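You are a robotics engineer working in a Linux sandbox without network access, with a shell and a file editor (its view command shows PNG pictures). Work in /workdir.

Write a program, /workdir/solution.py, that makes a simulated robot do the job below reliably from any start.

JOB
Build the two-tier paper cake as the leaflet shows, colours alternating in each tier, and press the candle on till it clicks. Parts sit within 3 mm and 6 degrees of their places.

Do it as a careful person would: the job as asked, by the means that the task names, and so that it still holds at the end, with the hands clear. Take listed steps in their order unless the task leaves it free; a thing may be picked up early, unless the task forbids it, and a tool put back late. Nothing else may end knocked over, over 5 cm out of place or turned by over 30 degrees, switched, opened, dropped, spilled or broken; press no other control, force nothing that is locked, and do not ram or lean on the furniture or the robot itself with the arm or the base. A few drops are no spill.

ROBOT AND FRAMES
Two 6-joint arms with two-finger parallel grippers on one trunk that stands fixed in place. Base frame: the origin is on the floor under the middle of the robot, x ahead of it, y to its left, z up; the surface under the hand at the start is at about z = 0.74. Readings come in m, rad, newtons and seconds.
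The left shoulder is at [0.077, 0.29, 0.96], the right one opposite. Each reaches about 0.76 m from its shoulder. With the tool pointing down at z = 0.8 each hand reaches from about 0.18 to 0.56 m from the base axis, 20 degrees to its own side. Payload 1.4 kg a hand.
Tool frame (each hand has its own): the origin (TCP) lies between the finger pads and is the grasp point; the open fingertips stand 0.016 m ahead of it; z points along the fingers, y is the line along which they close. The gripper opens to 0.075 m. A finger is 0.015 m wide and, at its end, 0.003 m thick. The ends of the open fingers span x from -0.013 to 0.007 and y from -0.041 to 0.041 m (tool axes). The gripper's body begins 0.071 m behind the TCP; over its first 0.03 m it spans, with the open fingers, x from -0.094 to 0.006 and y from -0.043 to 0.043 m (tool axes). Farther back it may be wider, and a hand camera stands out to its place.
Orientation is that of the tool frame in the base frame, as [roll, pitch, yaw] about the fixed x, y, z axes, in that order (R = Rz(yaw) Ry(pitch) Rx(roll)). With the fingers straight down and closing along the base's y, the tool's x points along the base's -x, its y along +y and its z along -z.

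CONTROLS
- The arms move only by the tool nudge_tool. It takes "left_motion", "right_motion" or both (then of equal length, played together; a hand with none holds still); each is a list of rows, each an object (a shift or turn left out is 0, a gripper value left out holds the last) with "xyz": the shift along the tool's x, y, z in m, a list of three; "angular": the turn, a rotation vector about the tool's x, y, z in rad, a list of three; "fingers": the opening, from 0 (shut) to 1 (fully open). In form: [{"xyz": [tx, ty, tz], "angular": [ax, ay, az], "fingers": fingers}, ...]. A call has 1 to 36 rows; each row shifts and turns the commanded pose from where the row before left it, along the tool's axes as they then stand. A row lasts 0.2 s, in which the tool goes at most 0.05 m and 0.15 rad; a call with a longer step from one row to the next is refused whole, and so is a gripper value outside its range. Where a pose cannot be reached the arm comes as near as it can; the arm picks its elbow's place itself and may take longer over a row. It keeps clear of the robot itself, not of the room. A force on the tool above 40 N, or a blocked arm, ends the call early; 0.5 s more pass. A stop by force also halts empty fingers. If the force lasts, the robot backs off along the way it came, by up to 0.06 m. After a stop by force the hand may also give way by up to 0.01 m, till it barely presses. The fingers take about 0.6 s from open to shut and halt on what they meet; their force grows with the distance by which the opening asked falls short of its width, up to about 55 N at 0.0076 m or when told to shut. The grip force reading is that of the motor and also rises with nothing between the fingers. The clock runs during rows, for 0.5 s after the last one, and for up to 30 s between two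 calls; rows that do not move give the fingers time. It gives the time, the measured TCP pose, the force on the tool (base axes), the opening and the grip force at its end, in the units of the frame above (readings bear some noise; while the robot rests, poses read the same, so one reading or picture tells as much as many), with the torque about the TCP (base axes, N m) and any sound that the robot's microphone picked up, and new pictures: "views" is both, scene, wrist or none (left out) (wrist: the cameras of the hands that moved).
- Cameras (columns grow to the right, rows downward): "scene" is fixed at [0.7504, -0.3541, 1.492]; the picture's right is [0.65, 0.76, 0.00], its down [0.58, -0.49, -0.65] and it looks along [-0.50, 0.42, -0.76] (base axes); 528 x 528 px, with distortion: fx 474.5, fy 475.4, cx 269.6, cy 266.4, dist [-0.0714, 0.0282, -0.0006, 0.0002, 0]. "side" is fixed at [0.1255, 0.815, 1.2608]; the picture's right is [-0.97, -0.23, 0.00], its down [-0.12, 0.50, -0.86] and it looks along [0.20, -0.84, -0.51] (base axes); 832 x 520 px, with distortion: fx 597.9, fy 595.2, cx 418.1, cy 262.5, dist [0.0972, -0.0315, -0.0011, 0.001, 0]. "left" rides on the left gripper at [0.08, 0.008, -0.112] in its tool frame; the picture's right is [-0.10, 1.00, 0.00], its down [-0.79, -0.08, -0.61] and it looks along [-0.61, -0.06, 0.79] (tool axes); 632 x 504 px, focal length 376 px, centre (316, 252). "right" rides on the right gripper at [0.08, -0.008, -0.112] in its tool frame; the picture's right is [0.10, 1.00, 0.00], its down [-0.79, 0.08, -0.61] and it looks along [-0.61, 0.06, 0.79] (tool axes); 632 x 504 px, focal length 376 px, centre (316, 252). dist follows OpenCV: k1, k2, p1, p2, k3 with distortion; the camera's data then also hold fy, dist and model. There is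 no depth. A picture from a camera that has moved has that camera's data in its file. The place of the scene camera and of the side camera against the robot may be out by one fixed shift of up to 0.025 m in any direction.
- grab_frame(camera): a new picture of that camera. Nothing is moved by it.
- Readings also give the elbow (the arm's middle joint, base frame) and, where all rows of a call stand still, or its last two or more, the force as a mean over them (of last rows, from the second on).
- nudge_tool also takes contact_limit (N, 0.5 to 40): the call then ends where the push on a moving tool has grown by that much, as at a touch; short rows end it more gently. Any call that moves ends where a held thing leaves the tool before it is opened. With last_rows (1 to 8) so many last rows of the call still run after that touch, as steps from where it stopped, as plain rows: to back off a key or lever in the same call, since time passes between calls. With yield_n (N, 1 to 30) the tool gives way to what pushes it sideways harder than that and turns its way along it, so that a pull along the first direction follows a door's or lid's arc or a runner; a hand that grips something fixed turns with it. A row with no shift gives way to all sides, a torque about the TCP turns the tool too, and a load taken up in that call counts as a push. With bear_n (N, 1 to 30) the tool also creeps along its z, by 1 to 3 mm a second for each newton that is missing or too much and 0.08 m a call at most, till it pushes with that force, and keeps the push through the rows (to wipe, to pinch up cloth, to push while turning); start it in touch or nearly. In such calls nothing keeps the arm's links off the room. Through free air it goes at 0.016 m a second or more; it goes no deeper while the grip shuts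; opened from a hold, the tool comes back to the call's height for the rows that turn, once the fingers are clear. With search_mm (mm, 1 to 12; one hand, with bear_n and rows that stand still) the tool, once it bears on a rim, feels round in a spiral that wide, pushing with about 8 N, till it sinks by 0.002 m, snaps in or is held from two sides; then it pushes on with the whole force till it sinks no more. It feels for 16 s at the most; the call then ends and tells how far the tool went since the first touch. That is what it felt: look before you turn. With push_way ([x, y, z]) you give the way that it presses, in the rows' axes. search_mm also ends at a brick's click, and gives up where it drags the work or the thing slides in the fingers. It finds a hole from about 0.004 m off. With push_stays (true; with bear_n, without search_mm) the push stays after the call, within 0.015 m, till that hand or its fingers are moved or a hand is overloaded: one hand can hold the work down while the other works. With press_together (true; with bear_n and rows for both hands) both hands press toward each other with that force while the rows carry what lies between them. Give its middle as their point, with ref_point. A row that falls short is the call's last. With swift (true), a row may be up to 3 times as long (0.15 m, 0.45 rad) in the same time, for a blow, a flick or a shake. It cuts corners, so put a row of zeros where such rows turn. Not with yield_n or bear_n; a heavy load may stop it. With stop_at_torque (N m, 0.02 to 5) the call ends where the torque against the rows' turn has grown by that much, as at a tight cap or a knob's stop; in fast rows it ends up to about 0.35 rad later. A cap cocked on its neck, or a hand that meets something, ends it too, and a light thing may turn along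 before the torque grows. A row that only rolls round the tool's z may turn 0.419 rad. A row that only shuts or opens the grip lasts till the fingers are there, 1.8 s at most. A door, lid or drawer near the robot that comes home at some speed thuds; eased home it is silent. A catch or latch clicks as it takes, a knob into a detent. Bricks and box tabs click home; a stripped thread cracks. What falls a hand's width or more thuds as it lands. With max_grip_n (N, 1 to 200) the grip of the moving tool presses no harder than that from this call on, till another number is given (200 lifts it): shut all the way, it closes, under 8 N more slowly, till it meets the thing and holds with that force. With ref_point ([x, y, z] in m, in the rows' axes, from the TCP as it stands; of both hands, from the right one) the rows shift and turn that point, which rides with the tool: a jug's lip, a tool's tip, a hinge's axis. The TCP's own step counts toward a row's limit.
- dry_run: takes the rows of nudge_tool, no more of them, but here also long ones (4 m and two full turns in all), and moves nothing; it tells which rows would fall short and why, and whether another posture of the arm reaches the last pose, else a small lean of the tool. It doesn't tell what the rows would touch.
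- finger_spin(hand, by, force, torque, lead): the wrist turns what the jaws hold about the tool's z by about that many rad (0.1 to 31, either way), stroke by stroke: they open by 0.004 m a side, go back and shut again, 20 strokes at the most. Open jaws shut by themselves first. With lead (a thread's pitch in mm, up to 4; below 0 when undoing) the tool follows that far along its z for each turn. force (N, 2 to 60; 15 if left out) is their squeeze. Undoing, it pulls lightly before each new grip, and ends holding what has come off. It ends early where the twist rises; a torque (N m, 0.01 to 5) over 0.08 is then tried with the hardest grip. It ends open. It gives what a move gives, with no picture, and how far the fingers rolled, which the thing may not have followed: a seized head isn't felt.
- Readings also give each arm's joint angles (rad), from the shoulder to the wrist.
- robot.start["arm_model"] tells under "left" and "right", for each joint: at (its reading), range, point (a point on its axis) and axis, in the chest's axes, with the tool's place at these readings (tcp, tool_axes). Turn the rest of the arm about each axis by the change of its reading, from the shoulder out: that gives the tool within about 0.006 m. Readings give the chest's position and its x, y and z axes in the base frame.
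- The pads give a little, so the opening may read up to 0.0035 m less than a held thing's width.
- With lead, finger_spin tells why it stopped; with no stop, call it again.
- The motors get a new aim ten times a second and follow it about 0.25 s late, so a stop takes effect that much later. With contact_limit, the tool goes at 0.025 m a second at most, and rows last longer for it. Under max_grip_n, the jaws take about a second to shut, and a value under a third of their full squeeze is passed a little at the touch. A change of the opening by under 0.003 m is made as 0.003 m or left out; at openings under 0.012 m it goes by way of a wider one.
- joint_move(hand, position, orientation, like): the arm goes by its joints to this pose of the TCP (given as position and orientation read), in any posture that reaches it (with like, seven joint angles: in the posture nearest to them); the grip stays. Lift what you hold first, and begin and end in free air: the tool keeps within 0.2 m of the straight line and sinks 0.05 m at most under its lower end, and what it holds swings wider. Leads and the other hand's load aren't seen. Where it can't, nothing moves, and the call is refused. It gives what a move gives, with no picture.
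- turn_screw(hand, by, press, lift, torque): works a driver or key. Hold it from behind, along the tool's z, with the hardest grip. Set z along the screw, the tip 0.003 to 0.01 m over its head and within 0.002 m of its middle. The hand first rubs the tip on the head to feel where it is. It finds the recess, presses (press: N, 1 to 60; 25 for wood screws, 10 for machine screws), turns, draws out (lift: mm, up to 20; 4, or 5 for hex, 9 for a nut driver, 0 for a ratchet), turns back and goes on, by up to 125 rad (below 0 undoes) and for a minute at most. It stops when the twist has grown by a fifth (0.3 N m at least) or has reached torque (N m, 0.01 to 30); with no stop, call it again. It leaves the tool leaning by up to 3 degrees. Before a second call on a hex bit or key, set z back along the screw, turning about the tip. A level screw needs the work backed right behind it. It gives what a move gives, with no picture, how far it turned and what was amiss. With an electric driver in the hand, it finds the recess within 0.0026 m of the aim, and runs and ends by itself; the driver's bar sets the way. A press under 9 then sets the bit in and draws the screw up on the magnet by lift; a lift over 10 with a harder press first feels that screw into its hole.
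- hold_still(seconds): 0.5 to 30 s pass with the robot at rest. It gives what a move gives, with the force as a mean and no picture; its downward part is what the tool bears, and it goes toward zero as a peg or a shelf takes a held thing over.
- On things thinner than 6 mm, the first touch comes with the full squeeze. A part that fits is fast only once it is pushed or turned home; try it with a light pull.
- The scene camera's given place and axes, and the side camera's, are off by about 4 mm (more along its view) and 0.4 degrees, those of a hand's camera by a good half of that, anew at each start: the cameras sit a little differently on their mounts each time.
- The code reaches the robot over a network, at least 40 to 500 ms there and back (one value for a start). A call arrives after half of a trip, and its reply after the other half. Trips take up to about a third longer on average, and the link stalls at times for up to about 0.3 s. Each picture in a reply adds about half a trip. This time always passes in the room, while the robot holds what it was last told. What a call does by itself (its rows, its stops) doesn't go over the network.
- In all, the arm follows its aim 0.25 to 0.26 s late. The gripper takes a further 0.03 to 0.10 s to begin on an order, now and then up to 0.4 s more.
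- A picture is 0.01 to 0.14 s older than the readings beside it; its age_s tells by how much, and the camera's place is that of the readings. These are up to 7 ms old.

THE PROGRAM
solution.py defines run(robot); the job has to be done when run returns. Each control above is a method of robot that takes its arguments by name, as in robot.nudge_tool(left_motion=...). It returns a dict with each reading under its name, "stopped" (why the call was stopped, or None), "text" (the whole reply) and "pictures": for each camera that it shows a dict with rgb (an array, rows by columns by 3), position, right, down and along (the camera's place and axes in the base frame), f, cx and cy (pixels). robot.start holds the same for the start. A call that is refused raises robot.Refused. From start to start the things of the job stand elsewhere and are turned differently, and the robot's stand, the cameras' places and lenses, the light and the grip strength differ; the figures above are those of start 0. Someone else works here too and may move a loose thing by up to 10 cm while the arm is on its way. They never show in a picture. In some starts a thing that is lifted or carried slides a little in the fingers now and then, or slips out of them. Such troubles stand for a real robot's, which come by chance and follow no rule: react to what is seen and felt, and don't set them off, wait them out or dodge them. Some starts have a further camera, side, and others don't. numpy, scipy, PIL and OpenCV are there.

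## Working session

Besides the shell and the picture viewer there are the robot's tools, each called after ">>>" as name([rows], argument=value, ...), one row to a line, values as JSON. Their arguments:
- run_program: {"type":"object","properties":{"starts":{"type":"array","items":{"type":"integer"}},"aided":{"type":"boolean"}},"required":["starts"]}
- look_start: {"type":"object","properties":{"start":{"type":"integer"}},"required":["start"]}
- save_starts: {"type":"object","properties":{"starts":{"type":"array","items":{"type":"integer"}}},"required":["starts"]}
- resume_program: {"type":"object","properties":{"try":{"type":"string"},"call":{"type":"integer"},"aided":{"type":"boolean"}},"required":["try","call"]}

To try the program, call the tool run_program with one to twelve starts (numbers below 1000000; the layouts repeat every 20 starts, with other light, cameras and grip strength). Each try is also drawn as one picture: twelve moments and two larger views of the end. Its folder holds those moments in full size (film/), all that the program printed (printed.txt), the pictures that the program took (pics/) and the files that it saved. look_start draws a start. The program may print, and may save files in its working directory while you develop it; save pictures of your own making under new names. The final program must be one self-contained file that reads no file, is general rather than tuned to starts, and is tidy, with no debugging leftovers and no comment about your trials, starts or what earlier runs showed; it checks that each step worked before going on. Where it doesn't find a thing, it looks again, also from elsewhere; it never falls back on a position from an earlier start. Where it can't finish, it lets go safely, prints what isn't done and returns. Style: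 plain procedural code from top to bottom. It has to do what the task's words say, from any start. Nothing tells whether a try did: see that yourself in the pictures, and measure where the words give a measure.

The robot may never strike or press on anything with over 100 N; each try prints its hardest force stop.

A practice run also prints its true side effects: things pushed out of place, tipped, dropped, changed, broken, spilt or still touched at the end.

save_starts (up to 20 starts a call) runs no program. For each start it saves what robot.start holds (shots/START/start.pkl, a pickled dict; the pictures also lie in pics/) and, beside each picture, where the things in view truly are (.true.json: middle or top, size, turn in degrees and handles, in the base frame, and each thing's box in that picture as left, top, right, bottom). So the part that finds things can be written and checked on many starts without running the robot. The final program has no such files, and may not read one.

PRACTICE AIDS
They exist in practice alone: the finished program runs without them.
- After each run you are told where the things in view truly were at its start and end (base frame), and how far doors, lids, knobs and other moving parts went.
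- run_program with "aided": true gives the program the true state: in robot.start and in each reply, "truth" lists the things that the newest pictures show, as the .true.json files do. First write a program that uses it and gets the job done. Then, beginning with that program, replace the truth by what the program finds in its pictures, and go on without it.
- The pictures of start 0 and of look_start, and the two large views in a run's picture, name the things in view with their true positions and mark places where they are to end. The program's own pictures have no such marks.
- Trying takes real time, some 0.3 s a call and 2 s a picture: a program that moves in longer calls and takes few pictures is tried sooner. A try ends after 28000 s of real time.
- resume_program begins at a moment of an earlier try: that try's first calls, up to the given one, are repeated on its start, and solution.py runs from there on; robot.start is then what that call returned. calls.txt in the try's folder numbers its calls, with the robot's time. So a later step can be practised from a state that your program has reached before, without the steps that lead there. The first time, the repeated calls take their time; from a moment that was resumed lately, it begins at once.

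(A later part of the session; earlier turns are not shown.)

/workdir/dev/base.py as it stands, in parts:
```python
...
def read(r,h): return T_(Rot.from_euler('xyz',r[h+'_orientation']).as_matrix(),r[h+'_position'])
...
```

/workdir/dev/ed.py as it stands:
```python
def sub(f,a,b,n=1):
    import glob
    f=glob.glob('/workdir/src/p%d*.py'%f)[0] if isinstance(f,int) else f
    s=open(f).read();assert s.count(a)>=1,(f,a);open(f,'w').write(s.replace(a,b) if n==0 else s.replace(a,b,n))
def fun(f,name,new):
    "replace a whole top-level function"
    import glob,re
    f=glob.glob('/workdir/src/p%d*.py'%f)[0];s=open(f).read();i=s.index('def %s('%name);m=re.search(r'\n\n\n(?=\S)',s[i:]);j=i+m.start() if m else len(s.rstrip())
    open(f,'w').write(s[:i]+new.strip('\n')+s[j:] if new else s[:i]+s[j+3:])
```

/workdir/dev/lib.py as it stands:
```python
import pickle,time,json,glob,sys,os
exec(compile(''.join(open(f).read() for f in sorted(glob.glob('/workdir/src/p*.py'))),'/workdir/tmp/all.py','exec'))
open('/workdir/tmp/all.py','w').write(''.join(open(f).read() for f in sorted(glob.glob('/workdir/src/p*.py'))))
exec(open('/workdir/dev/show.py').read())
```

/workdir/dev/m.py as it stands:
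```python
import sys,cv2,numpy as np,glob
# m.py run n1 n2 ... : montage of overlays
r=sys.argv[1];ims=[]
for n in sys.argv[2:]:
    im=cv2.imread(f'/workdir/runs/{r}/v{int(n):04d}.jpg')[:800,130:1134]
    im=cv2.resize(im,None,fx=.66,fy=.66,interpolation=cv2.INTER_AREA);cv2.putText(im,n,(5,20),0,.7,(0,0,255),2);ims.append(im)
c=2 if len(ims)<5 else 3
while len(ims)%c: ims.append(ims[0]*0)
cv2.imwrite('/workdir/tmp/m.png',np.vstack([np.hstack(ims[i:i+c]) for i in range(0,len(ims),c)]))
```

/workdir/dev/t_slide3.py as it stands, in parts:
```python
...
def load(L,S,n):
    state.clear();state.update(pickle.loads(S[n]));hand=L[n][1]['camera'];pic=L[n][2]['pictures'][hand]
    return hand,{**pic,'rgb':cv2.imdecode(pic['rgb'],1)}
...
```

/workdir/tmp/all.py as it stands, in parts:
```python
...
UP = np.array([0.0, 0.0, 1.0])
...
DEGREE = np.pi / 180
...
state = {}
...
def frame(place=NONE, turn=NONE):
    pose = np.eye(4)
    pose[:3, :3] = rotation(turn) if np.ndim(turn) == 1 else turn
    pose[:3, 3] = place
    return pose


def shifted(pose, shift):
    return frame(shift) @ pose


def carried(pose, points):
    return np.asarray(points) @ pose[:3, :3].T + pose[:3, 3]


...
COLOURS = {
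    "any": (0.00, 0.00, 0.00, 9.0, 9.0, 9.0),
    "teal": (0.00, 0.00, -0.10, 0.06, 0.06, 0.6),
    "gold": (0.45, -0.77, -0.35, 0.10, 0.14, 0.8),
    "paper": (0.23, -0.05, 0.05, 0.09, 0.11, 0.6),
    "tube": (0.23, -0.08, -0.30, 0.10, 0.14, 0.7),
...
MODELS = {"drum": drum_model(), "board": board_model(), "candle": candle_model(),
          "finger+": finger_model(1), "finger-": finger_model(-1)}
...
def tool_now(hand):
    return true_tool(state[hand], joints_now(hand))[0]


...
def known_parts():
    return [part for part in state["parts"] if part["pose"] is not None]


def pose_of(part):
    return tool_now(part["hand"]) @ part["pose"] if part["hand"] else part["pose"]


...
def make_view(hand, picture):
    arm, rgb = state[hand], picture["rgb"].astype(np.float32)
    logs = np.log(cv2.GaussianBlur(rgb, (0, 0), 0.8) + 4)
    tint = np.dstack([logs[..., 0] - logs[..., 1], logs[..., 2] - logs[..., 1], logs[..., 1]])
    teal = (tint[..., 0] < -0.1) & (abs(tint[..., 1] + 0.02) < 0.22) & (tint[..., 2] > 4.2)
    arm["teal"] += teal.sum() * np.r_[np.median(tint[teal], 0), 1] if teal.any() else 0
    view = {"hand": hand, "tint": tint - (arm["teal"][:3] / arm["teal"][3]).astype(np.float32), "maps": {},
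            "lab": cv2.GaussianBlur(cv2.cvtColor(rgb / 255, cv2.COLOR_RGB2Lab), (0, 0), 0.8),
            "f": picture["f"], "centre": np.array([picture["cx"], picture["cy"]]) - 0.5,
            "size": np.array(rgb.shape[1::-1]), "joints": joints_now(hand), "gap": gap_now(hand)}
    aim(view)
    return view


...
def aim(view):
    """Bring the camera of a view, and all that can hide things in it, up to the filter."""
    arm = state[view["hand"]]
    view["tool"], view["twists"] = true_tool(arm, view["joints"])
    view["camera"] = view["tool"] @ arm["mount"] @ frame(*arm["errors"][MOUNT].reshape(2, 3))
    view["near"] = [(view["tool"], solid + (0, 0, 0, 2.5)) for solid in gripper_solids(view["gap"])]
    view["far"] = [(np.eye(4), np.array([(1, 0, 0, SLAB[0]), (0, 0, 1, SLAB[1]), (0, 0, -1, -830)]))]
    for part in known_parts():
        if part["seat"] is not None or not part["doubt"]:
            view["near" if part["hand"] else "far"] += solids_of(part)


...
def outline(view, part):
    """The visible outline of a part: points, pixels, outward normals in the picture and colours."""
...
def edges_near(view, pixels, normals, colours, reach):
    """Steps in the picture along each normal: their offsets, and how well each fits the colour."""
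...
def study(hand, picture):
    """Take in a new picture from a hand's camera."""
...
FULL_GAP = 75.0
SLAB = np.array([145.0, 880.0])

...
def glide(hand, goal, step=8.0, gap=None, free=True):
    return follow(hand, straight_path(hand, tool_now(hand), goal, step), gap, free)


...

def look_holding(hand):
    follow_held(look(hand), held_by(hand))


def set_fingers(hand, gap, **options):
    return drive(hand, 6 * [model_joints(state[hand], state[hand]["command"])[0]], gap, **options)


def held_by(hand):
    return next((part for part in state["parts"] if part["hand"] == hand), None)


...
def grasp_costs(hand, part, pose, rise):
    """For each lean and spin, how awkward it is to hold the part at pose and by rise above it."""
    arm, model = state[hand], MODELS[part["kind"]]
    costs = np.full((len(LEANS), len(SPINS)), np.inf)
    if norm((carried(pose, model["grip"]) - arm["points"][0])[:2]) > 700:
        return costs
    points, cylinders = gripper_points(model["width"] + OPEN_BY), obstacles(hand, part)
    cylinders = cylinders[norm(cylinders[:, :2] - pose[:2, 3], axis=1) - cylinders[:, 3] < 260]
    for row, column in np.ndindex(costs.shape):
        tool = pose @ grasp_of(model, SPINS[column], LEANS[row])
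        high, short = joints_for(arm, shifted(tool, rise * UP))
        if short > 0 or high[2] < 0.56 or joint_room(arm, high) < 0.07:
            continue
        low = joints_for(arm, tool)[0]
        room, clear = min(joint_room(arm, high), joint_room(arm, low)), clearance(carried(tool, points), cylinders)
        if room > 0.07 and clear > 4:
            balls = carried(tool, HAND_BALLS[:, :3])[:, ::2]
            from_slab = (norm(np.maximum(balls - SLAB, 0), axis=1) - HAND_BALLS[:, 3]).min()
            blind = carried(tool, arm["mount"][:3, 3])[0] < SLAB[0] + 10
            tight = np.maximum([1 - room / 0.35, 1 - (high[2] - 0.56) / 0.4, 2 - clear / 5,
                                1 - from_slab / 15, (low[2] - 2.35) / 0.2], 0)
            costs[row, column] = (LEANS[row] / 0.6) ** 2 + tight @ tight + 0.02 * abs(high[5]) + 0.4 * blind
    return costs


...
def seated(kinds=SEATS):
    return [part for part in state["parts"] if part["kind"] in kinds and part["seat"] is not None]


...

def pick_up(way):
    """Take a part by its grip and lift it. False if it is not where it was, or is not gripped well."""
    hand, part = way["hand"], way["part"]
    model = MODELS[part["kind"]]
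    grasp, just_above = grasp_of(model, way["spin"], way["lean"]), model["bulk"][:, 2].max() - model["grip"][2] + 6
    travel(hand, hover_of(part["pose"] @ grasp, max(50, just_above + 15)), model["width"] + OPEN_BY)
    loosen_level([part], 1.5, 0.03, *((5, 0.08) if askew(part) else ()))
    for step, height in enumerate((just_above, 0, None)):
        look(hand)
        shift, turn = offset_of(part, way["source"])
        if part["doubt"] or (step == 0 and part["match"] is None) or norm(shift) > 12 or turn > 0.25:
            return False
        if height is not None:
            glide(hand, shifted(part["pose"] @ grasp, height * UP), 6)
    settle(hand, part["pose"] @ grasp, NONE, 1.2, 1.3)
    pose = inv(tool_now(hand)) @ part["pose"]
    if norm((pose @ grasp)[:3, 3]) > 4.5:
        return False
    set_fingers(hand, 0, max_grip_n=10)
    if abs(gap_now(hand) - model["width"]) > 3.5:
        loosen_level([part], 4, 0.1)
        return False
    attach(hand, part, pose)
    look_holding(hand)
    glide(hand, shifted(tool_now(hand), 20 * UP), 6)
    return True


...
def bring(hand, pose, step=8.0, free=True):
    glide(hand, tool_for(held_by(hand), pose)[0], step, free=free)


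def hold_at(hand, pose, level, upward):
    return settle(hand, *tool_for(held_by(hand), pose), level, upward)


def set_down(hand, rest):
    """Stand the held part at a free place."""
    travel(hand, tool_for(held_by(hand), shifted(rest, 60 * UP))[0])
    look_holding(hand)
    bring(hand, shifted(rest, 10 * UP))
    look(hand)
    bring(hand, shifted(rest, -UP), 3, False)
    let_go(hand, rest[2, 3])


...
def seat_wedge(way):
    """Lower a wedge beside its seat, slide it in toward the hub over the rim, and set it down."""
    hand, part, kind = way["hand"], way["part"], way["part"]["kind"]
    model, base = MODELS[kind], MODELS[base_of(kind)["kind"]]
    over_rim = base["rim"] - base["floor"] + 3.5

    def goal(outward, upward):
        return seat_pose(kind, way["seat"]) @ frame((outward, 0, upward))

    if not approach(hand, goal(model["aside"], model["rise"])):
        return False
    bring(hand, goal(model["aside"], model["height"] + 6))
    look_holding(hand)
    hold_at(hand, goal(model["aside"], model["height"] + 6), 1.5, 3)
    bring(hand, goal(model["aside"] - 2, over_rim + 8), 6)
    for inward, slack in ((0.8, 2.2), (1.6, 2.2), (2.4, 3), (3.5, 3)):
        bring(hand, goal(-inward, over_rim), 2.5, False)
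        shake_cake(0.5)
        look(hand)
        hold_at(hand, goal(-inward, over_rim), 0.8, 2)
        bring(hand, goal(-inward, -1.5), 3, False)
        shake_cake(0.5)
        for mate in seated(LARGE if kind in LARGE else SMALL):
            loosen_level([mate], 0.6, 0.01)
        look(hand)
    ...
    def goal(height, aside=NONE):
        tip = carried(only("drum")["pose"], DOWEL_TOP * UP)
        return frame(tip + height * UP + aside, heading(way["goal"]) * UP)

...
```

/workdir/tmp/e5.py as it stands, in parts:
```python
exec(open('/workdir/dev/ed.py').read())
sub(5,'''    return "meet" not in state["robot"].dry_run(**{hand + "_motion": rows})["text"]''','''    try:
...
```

View /workdir/tmp/m.png

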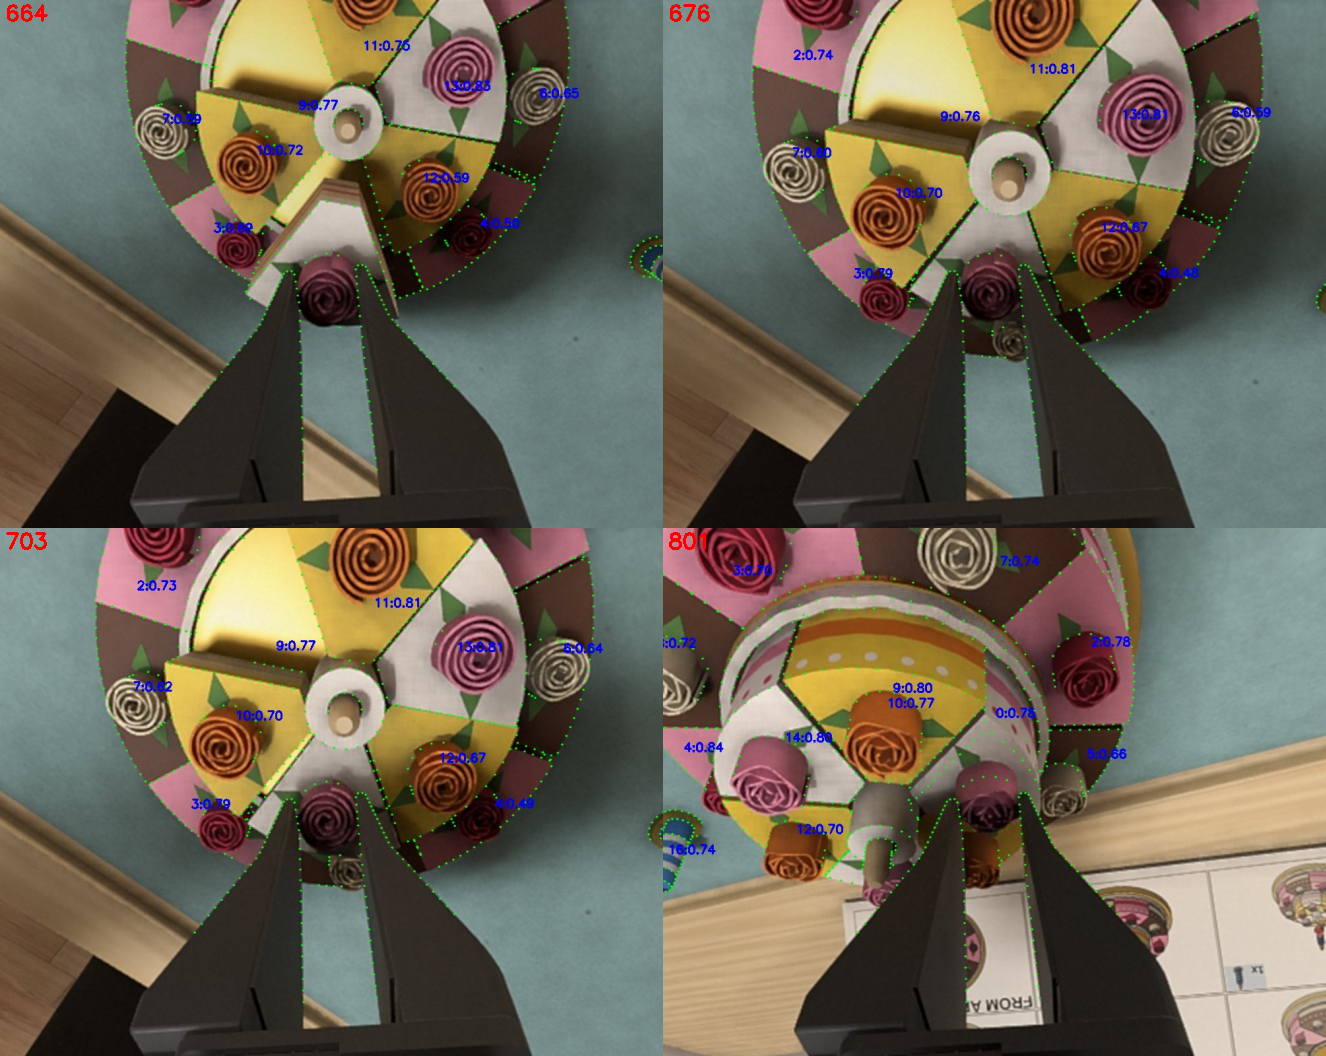

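```bash
cd /workdir && export OMP_NUM_THREADS=1; cat > dev/t_phase.py <<'E'
import pickle,sys,numpy as np,glob
sys.path.insert(0,'/workdir/dev')
from ev import judge
for d in sum((sorted(glob.glob('/workdir/runs/%s*'%a)) for a in sys.argv[1:]),[]):
    L=pickle.load(open(d+'/log.pkl','rb'));out=[];last=None
    for n,(nm,kw,r) in enumerate(L):
        if nm=='grab_frame' and r.get('truth'):
            B=[t for t in r['truth'] if 'board' in t['name'] and t['centre'][2]>0.82 and t['centre'][2]<0.826]
            if B:
                y=B[0]['yaw']
                if last is None or abs(y-last)>=1.5: out.append('%d:%.0f'%(n,y));last=y
    print(d.split('/')[-1],' '.join(out))
E
python3 dev/t_phase.py 023; python3 dev/ev.py 023 | cut -c1-100;  grep -v " dry " runs/023_start139/trace.txt | awk '$1>=380 && $1<=397' | cut -c1-170 | grep -v "look"; python3 dev/t_truth.py 023_start139 380 397 10 11 | cut -c1-150
```

```text
023_start0 348:62 424:60
023_start105 326:19
023_start111 
023_start121 308:-20 468:-18 478:-16
023_start122 369:-30
023_start123 321:-58
023_start130 319:-105
023_start133 481:-159 703:-161
023_start139 336:-47 392:-52 547:-54
023_start4 321:79
023_start0  large 8/8 max 1.4mm 0.6deg tilt 0 small 6/6 max 1.7mm 1.9deg tilt 0 phase 0.3 | plans 17
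023_start105  large 8/8 max 1.6mm 0.4deg tilt 0 small 6/6 max 1.7mm 0.6deg tilt 0 phase 0.2 | plans 
023_start111  large 6/8 max 1.0mm 0.8deg tilt 0 small none | plans 11 relay 0 insp 0 unseat 0 leant 
023_start121  large 8/8 max 0.9mm 0.5deg tilt 0 small 6/6 max 1.8mm 1.6deg tilt 0 phase 1.9 | plans 
023_start122  large 8/8 max 2.2mm 1.4deg tilt 0 small 6/6 max 1.9mm 2.2deg tilt 0 phase -1.8 | plans
023_start123  large 8/8 max 1.7mm 0.5deg tilt 0 small 6/6 max 2.7mm 2.4deg tilt 0 phase 0.9 | plans 
023_start130  large 8/8 max 1.6mm 0.8deg tilt 0 small 6/6 max 1.7mm 0.6deg tilt 0 phase -0.3 | plans
023_start133  large 8/8 max 2.7mm 1.1deg tilt 0 small 6/6 max 2.0mm 1.1deg tilt 0 phase 2.2 | plans 
023_start139  large 8/8 max 1.7mm 0.6deg tilt 0 small 6/6 max 2.1mm 3.0deg tilt 0 phase -6.4 | plans
023_start4  large 8/8 max 1.3mm 1.4deg tilt 0 small 6/6 max 1.7mm 1.8deg tilt 0 phase -0.3 | plans 1
 380  775.4 settle True 1 [ 0.3 -0.5  0.2  0.1 -0.   0.1]
 381  777.7 glide z869 [ 1.4  0.6  2.3  0.1 -0.3 -0.2] F [-0.2, 0.6, -0.5] gap 18.9
 382  780.1 glide z861 [-0.4 -0.  -1.9  0.   0.3  0.1] F [2.8, -1.5, 0.2] gap 18.9
 390  792.2 settle False 7 [-1.  -1.8  0.8  0.  -0.1 -0. ]
 391  794.6 glide z850 [ 1.  -0.9  1.9 -0.3 -0.5  0.1] F [1.0, -0.5, 0.5] gap 18.9
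 392  794.6 RISE yellow 1.0 [-0.3  3.5  0.9]
 394  798.6 settle True 2 [ 0.5  0.   1.2  0.1  0.  -0.2]
 396  803.2 glide z895 [-0.4  0.1 -2.6  0.1  0.2 -0.1] F [0.4, 0.3, -0.8] gap 31.8
 397  803.2 SEATED 1:0.6/0.2 2:1.3/0.1 3:0.7/0.4 4:0.8/0.3 5:0.4/0.2 6:0.4/0.8 7:0.9/0.3 8:1.1/0.6 9:0.3/0.1 10:1.1/0.2 11:1.0/1.2 misfits []
 397  803.2 PLAN right yellow#12 seat 150 lean 33 spin 270 cost 2.69 cpu 0.5
383  | 10  m0.60 err [ 0.3  0.3 -1.2] yaw 30/28 tilt 0.1/0 z 824 | 11H m0.00 err [ 1.6 -1.3 -0.9] yaw -90/-91 tilt 0.3/0 z 831
392  | 10  m0.56 err [ 0.4 -0.4 -1.2] yaw 26/24 tilt 0.1/0 z 824 | 11H m0.00 err [ 1.2 -1.3 -1. ] yaw -90/-91 tilt 0.7/1 z 825
397  | 10  m0.71 err [ 0.4 -0.5 -1.2] yaw 26/24 tilt 0.0/0 z 824 | 11  m0.61 err [ 1.4 -0.6 -1.2] yaw -95/-95 tilt 0.0/0 z 824
```

```bash
cd /workdir && export OMP_NUM_THREADS=1; grep -v " dry " runs/023_start133/trace.txt | awk '$1>=100 && $1<=440' | grep -E "SEATED|INSPECT|UNSE|PICK F" | cut -c1-170 ; grep -v " dry " runs/023_start133/trace.txt | awk '$1>=350 && $1<=372' | grep look | cut -c1-170; python3 dev/t_truth.py 023_start133 340 372 6 | cut -c1-150; python3 dev/m.py 023_start133 354 356 358 368
```

```text
 119  241.0 SEATED 2:0.7/0.2 3:0.7/0.0 misfits []
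 149  304.7 SEATED 2:0.9/0.1 3:0.7/0.1 4:0.4/0.4 misfits []
 180  359.5 SEATED 1:0.9/0.1 2:1.0/0.2 3:0.5/0.4 4:0.3/0.7 misfits []
 193  382.7 SEATED 1:1.2/0.1 2:1.1/0.2 3:0.5/0.3 4:0.3/0.7 misfits []
 199  402.8 PICK False gap 34.3 0.1
 202  409.6 SEATED 1:1.1/0.1 2:1.1/0.2 3:0.5/0.3 4:0.3/0.8 misfits []
 222  457.0 SEATED 1:1.1/0.1 2:1.1/0.3 3:0.5/0.3 4:0.3/0.8 misfits []
 252  509.2 SEATED 1:1.1/0.2 2:0.9/0.5 3:0.5/0.6 4:0.4/0.8 7:0.3/0.5 misfits []
 283  565.1 SEATED 1:1.0/0.2 2:0.6/0.1 3:0.5/0.2 4:0.5/0.5 7:0.2/0.6 8:0.7/0.1 misfits []
 320  630.5 SEATED 1:0.5/0.1 2:1.9/0.6 3:1.0/0.2 4:0.9/1.6 5:0.9/0.6 7:1.0/0.4 8:0.7/0.5 misfits [7]
 320  630.5 INSPECT
 322  634.6 SEATED 1:0.5/0.1 2:2.4/1.1 3:0.7/0.3 4:0.8/1.3 5:1.1/0.2 7:1.3/0.5 8:0.9/0.5 misfits []
 354  693.0 SEATED 1:1.0/0.2 2:2.6/1.2 3:0.7/0.5 4:1.5/0.7 5:0.7/0.9 6:1.0/1.6 7:1.4/0.6 8:0.8/0.6 misfits []
 354  693.0 INSPECT
 358  701.7 SEATED 1:0.6/0.3 2:2.3/1.1 3:0.6/0.4 4:1.5/0.4 5:0.7/1.2 7:1.7/0.8 8:1.2/0.1 misfits []
 358  701.7 UNSEATED
 368  728.9 PICK False gap 32.9 0.1
 371  734.7 SEATED 1:0.8/0.2 2:2.3/1.0 3:0.7/0.5 4:1.6/0.6 5:0.7/0.8 7:1.7/0.6 8:1.1/0.4 misfits []
 393  783.3 SEATED 1:0.7/0.2 2:2.3/1.0 3:0.7/0.5 4:1.6/0.6 5:0.9/0.8 7:1.6/0.7 8:1.1/0.5 misfits []
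 436  854.7 SEATED 1:1.4/0.3 2:2.2/0.9 3:0.7/0.4 4:2.0/0.9 5:0.8/1.1 6:0.4/1.0 7:1.5/0.5 8:1.0/0.9 misfits []
 436  854.7 INSPECT
 438  859.1 SEATED 1:0.9/0.3 2:2.5/1.4 3:0.6/0.5 4:1.9/0.9 5:0.9/0.5 6:0.5/0.6 7:1.4/0.6 8:1.1/0.6 misfits []
 351  688.1 look left 0:0.80 1:0.76 4:0.78 5:0.59 8:0.74 9:0.78 15:0.78 16:0.72 held [84.8 17.5 16.4] [  18.7 -145.7   -5.6]
 354  693.0 look left 0:0.83 1:0.74 4:0.73 6:0.65 9:0.83 15:0.79 16:0.76 
 356  697.4 look left 0:0.81 1:0.73 2:0.81 3:0.83 4:0.75 5:0.57 6:0.41? 7:0.73 8:0.70 9:0.81 11:0.75 15:0.81 16:0.73 
 358  701.7 look left 0:0.81 1:0.74 2:0.81 3:0.80 4:0.82 5:0.67 6:0.54? 7:0.72 8:0.74 10:0.74 11:0.75 12:0.73 13:0.80 15:0.77 16:0.70 
 360  705.8 look left 0:0.61 1:0.73 2:0.83 3:0.80 4:0.73 5:0.66 7:0.76 8:0.69 9:0.82 10:0.72 11:0.78 12:0.66 16:0.71 
 362  709.8 look left 0:0.54 1:0.79 2:0.81 3:0.77 4:0.70 6:0.65 7:0.77 8:0.52 10:0.78 13:0.82 14:0.81 16:0.70 
 364  722.9 look left 0:0.80 1:0.76 4:0.80 5:0.52 6:0.51 8:0.74 9:0.82 11:0.69 15:0.77 16:0.75 
 366  726.3 look left 0:0.78 1:0.76 4:0.78 5:0.60 6:0.56 8:0.77 9:0.81 15:0.77 16:0.77 
 368  728.9 look left 0:0.79 1:0.74 4:0.77 5:0.57 8:0.68 9:0.79 15:0.78 16:0.76 
 371  734.7 look left 0:0.38 1:0.77 4:0.77 5:0.71 6:0.60 9:0.83 15:0.76 16:0.77 
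342  | 6H m0.00 err [ 1.8 -0.2 -0.6] yaw -43/-44 tilt 0.2/0 z 795
351  | 6H m0.00 err [ 0.9 -0.3 -0.9] yaw -43/-44 tilt 0.0/0 z 784
354  | 6  m0.65 err [ 0.4  0.8 -0.3] yaw -44/-44 tilt 0.0/0 z 784
356  | 6  m0.41 err [ 0.4  0.8 -0.3] yaw -44/-44 tilt 0.0/0 z 784
358  | 6  m0.54 err [-0.6  1.3 -0.3] yaw -43/-44 tilt 0.0/0 z 784
360  | 6  m0.00 err [-0.6  1.3 -0.3] yaw -43/-44 tilt 0.0/0 z 784
362  | 6  m0.65 err [-0.4  1.1 -0.2] yaw -43/-44 tilt 0.0/0 z 784
364  | 6  m0.51 err [-1.7  1.7  1.7] yaw -42/-44 tilt 1.8/0 z 784
366  | 6  m0.56 err [-2.1  2.   2.1] yaw -43/-44 tilt 1.8/0 z 784
368  | 6  m0.00 err [-2.1  2.   2.1] yaw -43/-44 tilt 1.8/0 z 784
371  | 6  m0.60 err [-1.8  1.8  2. ] yaw -43/-44 tilt 1.6/0 z 784
```

View /workdir/tmp/m.png

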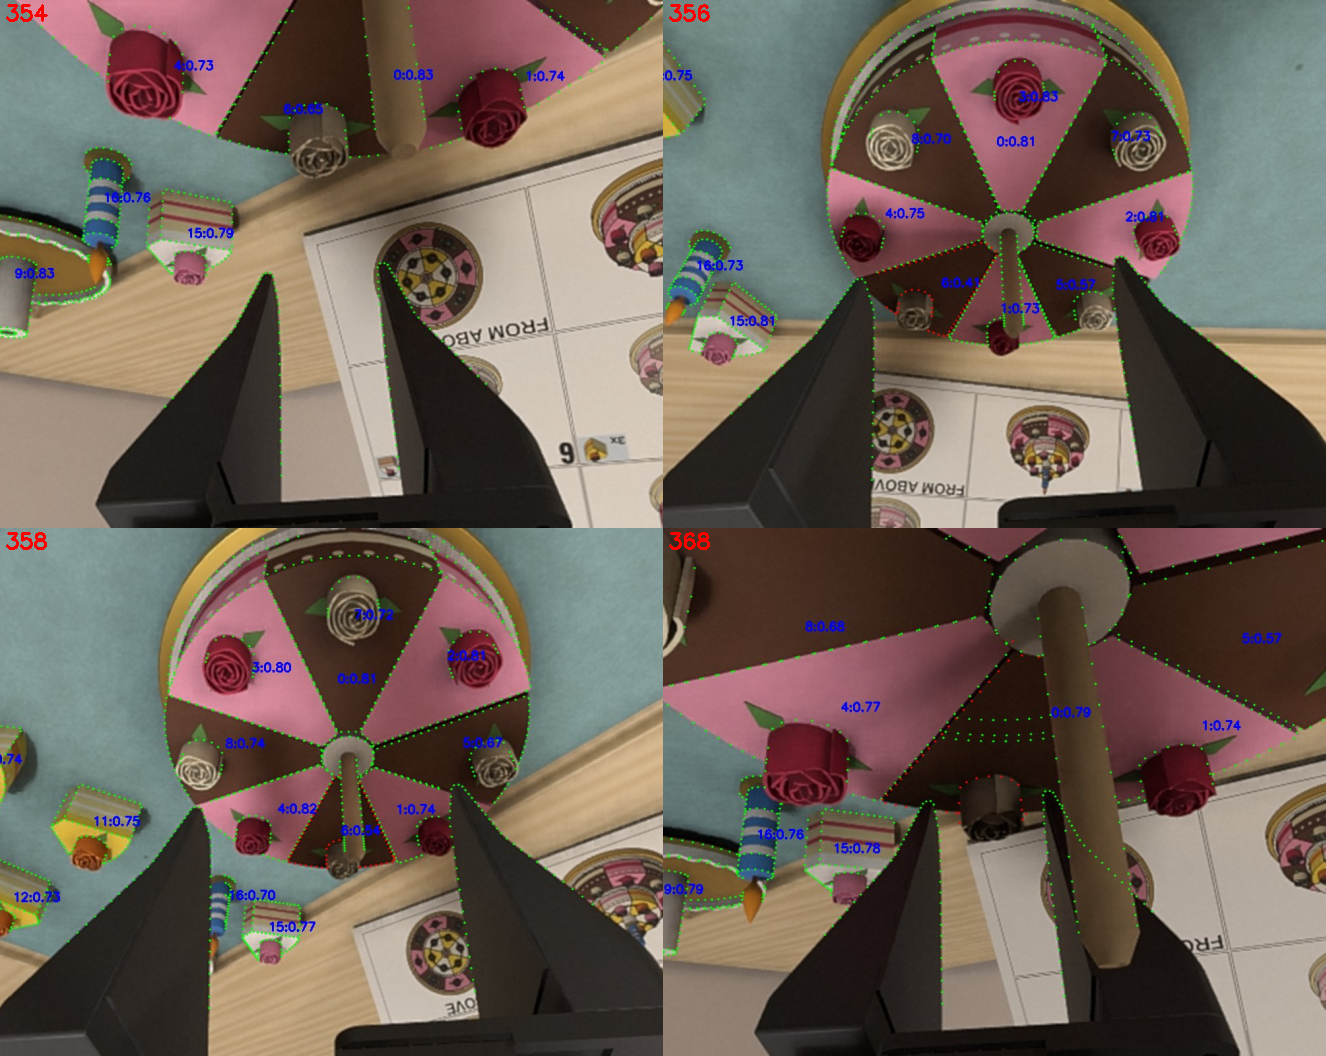

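```bash
cd /workdir && export OMP_NUM_THREADS=1; cat dev/lib.py | head -20; cat > dev/t_col.py <<'E'
exec(open('/workdir/dev/lib.py').read())
import glob
acc={}
for d in sorted(glob.glob('/workdir/runs/023*')):
    L=pickle.load(open(d+'/log.pkl','rb'));S=pickle.load(open(d+'/states.pkl','rb'))
    for n in sorted(k for k in S if isinstance(k,int) and k>45)[::4]:
        state.clear();state.update(pickle.loads(S[n]));rep=L[n][2];hand=L[n][1]['camera'];pic=rep['pictures'][hand]
        v=study(hand,{**pic,"rgb":cv2.imdecode(pic["rgb"],1)})
        for p in known_parts():
            if p['match'] and not p['hand'] and p['shown']>=30 and (p['seat'] is not None or not p['doubt']):
                pts,px,nm,col=outline(v,p);xy=(px-2*nm).astype(np.float32)[None];t=cv2.remap(v['tint'],xy,None,cv2.INTER_LINEAR)[0]
                for c in np.unique(col):
                    if c and (col==c).sum()>5: acc.setdefault(list(COLOURS)[c],[]).append(np.r_[np.median(t[col==c],0),p['match']])
pickle.dump(acc,open('/workdir/tmp/col.pkl','wb'))
for k,a in acc.items():
    a=np.array(a);print('%-12s'%k,len(a),COLOURS[k],*[np.percentile(a[:,i],[2,50,98]).round(2) for i in range(4)])
E
time python3 dev/t_col.py
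```

```text
import pickle,time,json,glob,sys,os
exec(compile(''.join(open(f).read() for f in sorted(glob.glob('/workdir/src/p*.py'))),'/workdir/tmp/all.py','exec'))
open('/workdir/tmp/all.py','w').write(''.join(open(f).read() for f in sorted(glob.glob('/workdir/src/p*.py'))))
exec(open('/workdir/dev/show.py').read())
gold         250 (0.45, -0.77, -0.35, 0.1, 0.14, 0.8) [0.31 0.43 0.53] [-0.91 -0.68 -0.4 ] [-1.01 -0.4   0.41] [0.69 0.81 0.84]
paper        388 (0.23, -0.05, 0.05, 0.09, 0.11, 0.6) [0.21 0.24 0.32] [-0.11 -0.04 -0.02] [-0.86  0.25  0.59] [0.57 0.8  0.84]
tube         144 (0.23, -0.08, -0.3, 0.1, 0.14, 0.7) [0.24 0.29 0.38] [-0.25 -0.1  -0.03] [-1.11 -0.25  0.27] [0.58 0.81 0.84]
yellow       293 (0.37, -0.9, -0.05, 0.08, 0.16, 0.65) [0.32 0.35 0.44] [-1.03 -0.85 -0.69] [-0.68  0.17  0.43] [0.59 0.74 0.81]
yellow rose  243 (0.85, -0.69, -0.9, 0.18, 0.2, 0.7) [0.67 0.79 0.86] [-1.24 -0.97 -0.75] [-1.48 -0.74 -0.39] [0.59 0.73 0.8 ]
white        224 (0.24, -0.03, 0.05, 0.07, 0.06, 0.6) [0.22 0.23 0.31] [-0.1  -0.03 -0.02] [-0.55  0.33  0.53] [0.58 0.78 0.85]
white rose   191 (0.76, 0.2, -0.9, 0.18, 0.1, 0.7) [0.6  0.69 0.77] [0.05 0.12 0.17] [-1.51 -0.61 -0.32] [0.57 0.78 0.83]
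blue         137 (-0.25, 0.37, -0.65, 0.16, 0.11, 0.8) [-0.31 -0.27 -0.18] [0.32 0.37 0.39] [-0.87 -0.52 -0.26] [0.7  0.75 0.79]
wax          137 (-0.03, 0.22, -0.45, 0.22, 0.13, 0.8) [-0.22 -0.08  0.13] [0.1  0.24 0.34] [-0.69 -0.42 -0.12] [0.7  0.75 0.79]
flame        93 (0.7, -1.1, -0.45, 0.14, 0.3, 0.8) [0.6  0.64 0.69] [-1.   -0.88 -0.67] [-0.68 -0.37 -0.16] [0.69 0.75 0.78]
brown        437 (0.55, -0.2, -0.95, 0.09, 0.08, 0.6) [0.41 0.52 0.66] [-0.31 -0.17 -0.09] [-1.5  -0.78 -0.4 ] [0.51 0.7  0.83]
wood         111 (0.4, -0.35, -0.4, 0.13, 0.18, 0.8) [0.34 0.41 0.49] [-0.34 -0.27 -0.21] [-0.97 -0.34  0.  ] [0.67 0.81 0.84]
pink         490 (0.61, 0.13, -0.25, 0.12, 0.07, 0.7) [0.53 0.59 0.7 ] [0.05 0.12 0.14] [-0.73 -0.02  0.28] [0.59 0.78 0.85]
pink rose    422 (1.3, 0.28, -1.6, 0.3, 0.16, 0.8) [0.83 1.25 1.53] [0.02 0.23 0.35] [-2.34 -1.35 -0.84] [0.59 0.78 0.84]
brown rose   342 (0.3, -0.18, -0.4, 0.1, 0.09, 0.7) [0.26 0.32 0.44] [-0.28 -0.2  -0.14] [-1.27 -0.55 -0.03] [0.51 0.69 0.8 ]
real	1m55.709s
user	1m55.307s
sys	0m0.963s
```

```bash
cd /workdir && export OMP_NUM_THREADS=1; cat > dev/t_gam.py <<'E'
exec(open('/workdir/dev/lib.py').read())
import glob
acc={};rng=np.random.default_rng(0)
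for d in sorted(glob.glob('/workdir/runs/023*'))[int(sys.argv[1])::2]:
    L=pickle.load(open(d+'/log.pkl','rb'));S=pickle.load(open(d+'/states.pkl','rb'))
    for n in sorted(k for k in S if isinstance(k,int) and k>200)[::3]:
        state.clear();state.update(pickle.loads(S[n]));rep=L[n][2];hand=L[n][1]['camera'];pic=rep['pictures'][hand];rgb=cv2.imdecode(pic["rgb"],1)
        v=study(hand,{**pic,"rgb":rgb})
        labs={g:cv2.GaussianBlur(cv2.cvtColor(((rgb/255.)**g).astype(np.float32),cv2.COLOR_RGB2Lab),(0,0),0.8)*k for g,k in ((1,1),(0.6,1.2),(0.4,1.6))}
        for p in seated():
            if p['match'] and p['shown']>=30 and not MODELS[p['kind']]['round']:
                pose=p['pose'];row=[];a=rng.uniform(0,6.3)
                for mv in (0,4):
                    p['pose']=shifted(pose,(mv*np.cos(a),mv*np.sin(a),0));aim(v)
                    pts,px,nm,col=outline(v,p)
                    for g in labs:
                        v['lab']=labs[g];o,s=edges_near(v,px,nm,col,4);tot=(s*np.exp(-0.5*o**2)).sum(1);row.append((tot/(tot+.15))[col>0].mean())
                p['pose']=pose;aim(v);acc.setdefault(p['kind'],[]).append(row)
for k,a in acc.items():
    a=np.array(a);print('%-7s'%k,len(a),'true',*[np.nanpercentile(a[:,i],[1,5,50]).round(2) for i in range(3)],'decoy',*[np.nanpercentile(a[:,i],[50,95]).round(2) for i in range(3,6)])
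E
python3 dev/t_gam.py 0 > tmp/g0.txt 2>&1 & python3 dev/t_gam.py 1 > tmp/g1.txt 2>&1; wait; tail -n 4 tmp/g0.txt tmp/g1.txt
```

```text
==> tmp/g0.txt <==
pink    279 true [0.57 0.67 0.79] [0.59 0.66 0.78] [0.59 0.65 0.78] decoy [0.24 0.41] [0.24 0.4 ] [0.25 0.41]
brown   176 true [0.48 0.54 0.68] [0.54 0.56 0.69] [0.56 0.58 0.7 ] decoy [0.21 0.38] [0.22 0.4 ] [0.23 0.41]
yellow  88 true [0.45 0.61 0.75] [0.46 0.61 0.73] [0.47 0.61 0.72] decoy [0.23 0.37] [0.23 0.35] [0.24 0.36]
white   38 true [0.59 0.61 0.76] [0.56 0.58 0.76] [0.55 0.58 0.76] decoy [0.21 0.3 ] [0.21 0.29] [0.21 0.3 ]

==> tmp/g1.txt <==
pink    214 true [0.46 0.62 0.76] [0.48 0.62 0.76] [0.49 0.63 0.75] decoy [0.23 0.41] [0.23 0.41] [0.24 0.41]
brown   184 true [0.36 0.5  0.68] [0.39 0.54 0.69] [0.39 0.54 0.69] decoy [0.21 0.37] [0.22 0.38] [0.23 0.39]
yellow  118 true [0.57 0.61 0.74] [0.57 0.61 0.73] [0.56 0.6  0.73] decoy [0.2  0.36] [0.2  0.35] [0.21 0.35]
white   63 true [0.57 0.68 0.8 ] [0.57 0.7  0.79] [0.54 0.7  0.79] decoy [0.22 0.34] [0.22 0.33] [0.21 0.34]
```

```bash
cd /workdir && cp -r src tmp/src_v4 && cat > tmp/e.py <<'E'
exec(open('/workdir/dev/ed.py').read())
sub(4,'''cv2.GaussianBlur(cv2.cvtColor(rgb / 255, cv2.COLOR_RGB2Lab), (0, 0), 0.8),''','''1.4 * cv2.GaussianBlur(cv2.cvtColor(np.sqrt(rgb / 255), cv2.COLOR_RGB2Lab), (0, 0), 0.8),''')
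sub(4,'(0, 0, -1, -830)','(0, 0, -1, -805)')
sub(5,'SLAB = np.array([145.0, 880.0])','''# The front edge (x, z) of the slab on which the arms stand, and of the box round it that the robot keeps out of.
SLAB, KEEP_OUT = np.array([160.0, 865.0]), np.array([145.0, 880.0])''')
sub(6,'np.maximum(balls - SLAB, 0)','np.maximum(balls - KEEP_OUT, 0)')
sub(6,'[0] < SLAB[0] + 10','[0] < SLAB[0]')
sub(7,'''def pick_up(way):''','''def clear_of_slab(part, pose):
    """The pose, drawn out from under the robot's slab."""
    nearest = carried(pose, MODELS[part["kind"]]["edges"][:, :3])[:, 0].min()
    return shifted(pose, (max(SLAB[0] + 17 - nearest, 0), 0, 0))


def pick_up(way):''')
sub(7,'''    look_holding(hand)
    glide(hand, shifted(tool_now(hand), 20 * UP), 6)
    return True
''','''    look_holding(hand)
    place = pose_of(part)
    drawn = clear_of_slab(part, place)
    if norm(drawn - place) > 1:
        bring(hand, shifted(place, 9 * UP), 3)
        bring(hand, shifted(drawn, 11 * UP), 4)
    bring(hand, shifted(drawn, 20 * UP), 6)
    return True
''')
sub(7,'''    """Stand the held part at a free place."""
''','''    """Stand the held part at a free place."""
    rest = clear_of_slab(held_by(hand), rest)
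''')
sub(7,'''over_rim = base["rim"] - base["floor"] + 3.5''','''over_rim = base["rim"] - base["floor"] + 5''')
sub(7,'''    bring(hand, goal(model["aside"], model["height"] + 6))
    look_holding(hand)
    hold_at(hand, goal(model["aside"], model["height"] + 6), 1.5, 3)
    bring(hand, goal(model["aside"] - 2, over_rim + 8), 6)
    for inward, slack in ((0.8, 2.2), (1.6, 2.2), (2.4, 3), (3.5, 3)):
''','''    for inward, slack in ((0.8, 2.2), (1.4, 2.2), (2.2, 3), (3.2, 3)):
        bring(hand, goal(model["aside"], model["height"] + 6), 6, False)
        look_holding(hand)
        hold_at(hand, goal(model["aside"], model["height"] + 6), 1.5, 3)
        bring(hand, goal(model["aside"] - 2, over_rim + 7), 6)
''')
E
python3 tmp/e.py; cat dev/t_plan2.py | head -30; cat dev/t_slide2.py 2>/dev/null | head -40; ls dev
```

```text
exec(open('/workdir/dev/lib.py').read())
S=pickle.load(open('runs/%s/states.pkl'%sys.argv[1],'rb'));state.update(pickle.loads(S['plan'+sys.argv[2]]))
kind=sys.argv[3]
for i,p in enumerate(state['parts']): print(i,p['kind'],middle_of(p).round(0),round(heading(pose_of(p))/DEGREE),p['seat'],p['doubt'])
parts=[p for p in state['parts'] if p['kind']==kind and p['seat'] is None];model=MODELS[kind]
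def pr(c):
    for r,l in zip(c,LEANS): print('%4d '%(l/DEGREE),' '.join('  .' if v==np.inf else '%3.1f'%min(v,9.9) for v in r))
for p in parts:
    for h in HANDS:
        c=grasp_costs(h,p,p['pose'],50);print('part',middle_of(p).round(0),h,c.min())
        if c.min()<np.inf: pr(c)
for s in SEATS[kind]:
    g=seat_pose(kind,s)
    for h in HANDS:
        c=grasp_costs(h,parts[0],g@frame((model['aside']/2,0,0)),model['rise']);print('seat',s,round(heading(g)/DEGREE),h,c.min())
        if c.min()<np.inf: pr(c)
print(state['tray'].round(0).tolist());print(free_spots(parts[0]))
# run:nref:n ... show remembered points and the score map
exec(open('/workdir/dev/lib.py').read())
rows=[]
for a in sys.argv[1:]:
    r,n0,n1=a.split(':');L=pickle.load(open(f'/workdir/runs/{r}/log.pkl','rb'));S=pickle.load(open(f'/workdir/runs/{r}/states.pkl','rb'));keep=None;ims=[]
    for n in (int(n0),int(n1)):
        state.clear();state.update(pickle.loads(S[n]));hand=L[n][1]['camera'];pic=L[n][2]['pictures'][hand];p=held_by(hand);rgb=cv2.imdecode(pic['rgb'],1)
        v=make_view(hand,{**pic,'rgb':rgb})
        if keep is None: remember_looks(v,p);keep=p['pose'],p['looks']
        p['pose'],p['looks']=keep
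        px=project(v,carried(pose_of(p),MODELS[p['kind']]['edges'][:,:3]));c=(px.max(0)+px.min(0))/2;h=(px.max(0)-px.min(0)).max()/2+8;k=220/h
        M=np.array([[k,0,220-k*c[0]],[0,k,220-k*c[1]]]);im=cv2.warpAffine(np.ascontiguousarray(rgb[:,:,::-1]),M,(440,440),flags=cv2.INTER_CUBIC);im=(255*(im/255.)**.7).astype(np.uint8)
        pts=carried(pose_of(p),p['looks'][0]);sc=(slopes_at(v,pts[None])[0]*p['looks'][1]).sum(1)
        if n==int(n0): ims.append(im.copy())
        else:
            ims.append(im.copy())
            for u,s in zip(project(v,pts),sc): cv2.circle(im,tuple(int(x) for x in np.rint((M@[*u,1])*16)),20,(0,255,0) if s>.4 else (0,0,255),-1,cv2.LINE_AA,4)
            m=slide_of(v,p);cv2.putText(im,'%s %.2f'%(a[4:],sc.mean()),(5,15),0,.5,(255,255,0),1);cv2.putText(im,str(np.r_[m[:3],m[3:]/DEGREE].round(1)),(5,35),0,.5,(255,255,0),1);ims.append(im)
    rows.append(np.hstack(ims))
cv2.imwrite('/workdir/tmp/m.png',np.vstack(rows))
ba1.py
ba2.py
ba3.py
base.py
cal.py
carr.sh
col1.py
col2.py
crop.py
e1.py
e2.py
e3.py
ed.py
ev.py
kin1.py
kin2.py
lib.py
m.py
mk.sh
mont.py
replay.py
show.py
t_col.py
t_fell.py
t_fr.py
t_gam.py
t_held.py
t_ik.py
t_k.py
t_keep.py
t_log.py
t_map.py
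t_match.py
t_moved.py
t_phase.py
t_plan.py
t_plan2.py
t_rim.py
t_slab.py
t_slide.py
t_slide2.py
t_slide3.py
t_start.py
t_truth.py
tab.py
vis0.py
wrap.py
x1.py
x2.py
x3.py
x4.py
x5.py
z.py
```

```bash
cd /workdir && export OMP_NUM_THREADS=1; cat > tmp/near.py <<'E'
exec(open('/workdir/dev/lib.py').read())
CEN={'pink':(48.6,0,26.7),'brown':(48.6,0,26.7),'yellow':(31.8,0,22.7),'white':(31.8,0,22.7),'board':(0,0,25.3),'drum':(0,0,59),'candle':(0,0,33)}
for d in sorted(glob.glob('/workdir/shots/*'),key=lambda s:int(s.split('/')[-1])):
    T={}
    for f in glob.glob(d+'/pics/*.true.json'):
        j=json.load(open(f));j=j if isinstance(j,list) else j.get('things',j)
        for t in j: T[t['name'],round(t['centre'][0],2),round(t['centre'][1],2)]=t
    out=[]
    for t in T.values():
        k=[k for k in CEN if k in t['name']]
        if not k: continue
        k=k[0];P_=frame(np.array(t['centre'])*1e3,t['yaw']*DEGREE*UP)@frame(-np.array(CEN[k]))
        x=carried(P_,MODELS[k]['edges'][:,:3])[:,0].min()
        if x<190: out.append('%s %.0f'%(k,x))
    if out: print(d.split('/')[-1],out)
E
python3 tmp/near.py
```

```text
0 ['drum 173', 'pink 175', 'brown 177', 'brown 172']
4 ['yellow 184', 'white 178', 'white 174']
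8 ['pink 190']
11 ['pink 163', 'brown 164', 'brown 156']
20 ['drum 173', 'pink 175', 'brown 176', 'brown 171']
24 ['yellow 184', 'white 178', 'white 174']
28 ['pink 190']
31 ['pink 163', 'brown 164', 'brown 156']
40 ['drum 173', 'pink 175', 'brown 177', 'brown 172']
44 ['yellow 184', 'white 178', 'white 174']
48 ['pink 190']
51 ['pink 163', 'brown 164', 'brown 156']
```

```bash
cd /workdir && cat src/p*.py > solution.py && python3 -m py_compile solution.py
```

```text
(no output)
```

>>> run_program(starts=[111])

```text
start 111: the program ran to its end; ended at 808 s after 445 calls; force stops 0; side effects: none; picture: runs/024_start111/film.png
truly, at the start (base frame, m): gold cake drum middle [0.326, 0.06, 0.804], turned -88.0 degrees; large pink cake wedge middle [0.2, 0.223, 0.772], turned 2.0 degrees; large brown cake wedge middle [0.2, 0.303, 0.772], turned -178.0 degrees; large pink cake wedge middle [0.294, 0.307, 0.772], turned 2.0 degrees; large brown cake wedge middle [0.193, 0.383, 0.772], turned 2.0 degrees; large pink cake wedge middle [0.294, 0.387, 0.772], turned -178.0 degrees; large brown cake wedge middle [0.301, 0.227, 0.772], turned -178.0 degrees; large pink cake wedge middle [0.395, 0.231, 0.772], turned 2.0 degrees; large brown cake wedge middle [0.395, 0.311, 0.772], turned -178.0 degrees; small tier board middle [0.387, -0.238, 0.778], turned -88.0 degrees; small yellow cake wedge middle [0.211, -0.118, 0.768], turned 11.0 degrees; small white cake wedge middle [0.214, -0.197, 0.768], turned -5.0 degrees; small yellow cake wedge middle [0.281, -0.114, 0.768], turned -9.0 degrees; small white cake wedge middle [0.217, -0.277, 0.768], turned 8.0 degrees; small yellow cake wedge middle [0.287, -0.275, 0.768], turned 14.0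 degrees; small white cake wedge middle [0.284, -0.194, 0.768], turned -2.0 degrees
truly, at the end (base frame, m): gold cake drum middle [0.326, 0.06, 0.804], turned -88.0 degrees; large pink cake wedge middle [0.328, 0.011, 0.784], turned -91.0 degrees; large brown cake wedge middle [0.2, 0.303, 0.772], turned -178.0 degrees; large pink cake wedge middle [0.377, 0.062, 0.784], turned 2.0 degrees; large brown cake wedge middle [0.364, 0.027, 0.784], turned -43.0 degrees; large pink cake wedge middle [0.324, 0.109, 0.784], turned 92.0 degrees; large brown cake wedge middle [0.29, 0.094, 0.784], turned 137.0 degrees; large pink cake wedge middle [0.277, 0.059, 0.784], turned -178.0 degrees; large brown cake wedge middle [0.36, 0.097, 0.784], turned 47.0 degrees; small tier board middle [0.387, -0.238, 0.778], turned -88.0 degrees; small yellow cake wedge middle [0.211, -0.118, 0.768], turned 11.0 degrees; small white cake wedge middle [0.214, -0.197, 0.768], turned -5.0 degrees; small yellow cake wedge middle [0.281, -0.114, 0.768], turned -9.0 degrees; small white cake wedge middle [0.217, -0.277, 0.768], turned 8.0 degrees; small yellow cake wedge middle [0.287, -0.275, 0.768], turned 14.0 degrees; small white cake wedge middle [0.284, -0.194, 0.768], turned -2.0 degrees
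the brown part slipped out of the fingers
Not done, as no hand can carry the brown part. Not on the cake: brown, board, yellow, yellow, yellow, white, white, white, candle.
```

```bash
cd /workdir && export OMP_NUM_THREADS=1; grep -E "PLAN" runs/023_start111/trace.txt | cut -c1-100; grep -c dry runs/024_start111/calls.txt; tail -5 runs/024_start111/calls.txt | cut -c1-200;  python3 dev/t_plan2.py 023_start111 $(grep -E "PLAN" runs/023_start111/trace.txt | sed -n 4p | awk '{print $1}') brown 2>&1 | tail -3; python3 -c "
import pickle;S=pickle.load(open('runs/023_start111/states.pkl','rb'));print([k for k in S if isinstance(k,str)])"
```

```text
 151  304.9 PLAN left pink#1 seat 0 lean 0 spin 330 cost 0.01 cpu 3.2
 177  346.6 PLAN left pink#2 seat 270 lean 0 spin 30 cost 0.01 cpu 2.4
 208  396.3 PLAN left pink#3 seat 180 lean 0 spin 180 cost 0.02 cpu 1.5
 237  443.1 PLAN left pink#4 seat 90 lean -9 spin 330 cost 0.22 cpu 0.8
 262  483.4 PLAN left brown#5 seat 45 lean 9 spin 180 cost 0.44 cpu 3.0
 289  530.5 PLAN left brown#6 seat 135 lean 0 spin 180 cost 0.54 cpu 2.3
 315  572.3 PLAN left brown#8 seat 225 lean -9 spin 30 cost 0.83 cpu 1.5
 570 1021.9 PLAN None cpu 9.5
 772 1387.4 PLAN None cpu 9.2
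 976 1754.5 PLAN None cpu 10.0
1180 2124.2 PLAN None cpu 10.3
99
441 803.9 s dry_run
442 804.0 s dry_run
443 804.1 s dry_run
444 804.3 s dry_run
445 807.5 s nudge_tool
    S=pickle.load(open('runs/%s/states.pkl'%sys.argv[1],'rb'));state.update(pickle.loads(S['plan'+sys.argv[2]]))
                                                                                         ~^^^^^^^^^^^^^^^^^^^^
KeyError: 'plan237'
['plan151', 'plan176', 'plan206', 'plan235', 'plan262', 'plan287', 'plan313', 'plan550', 'plan752', 'plan956', 'plan1160', 'end']
```

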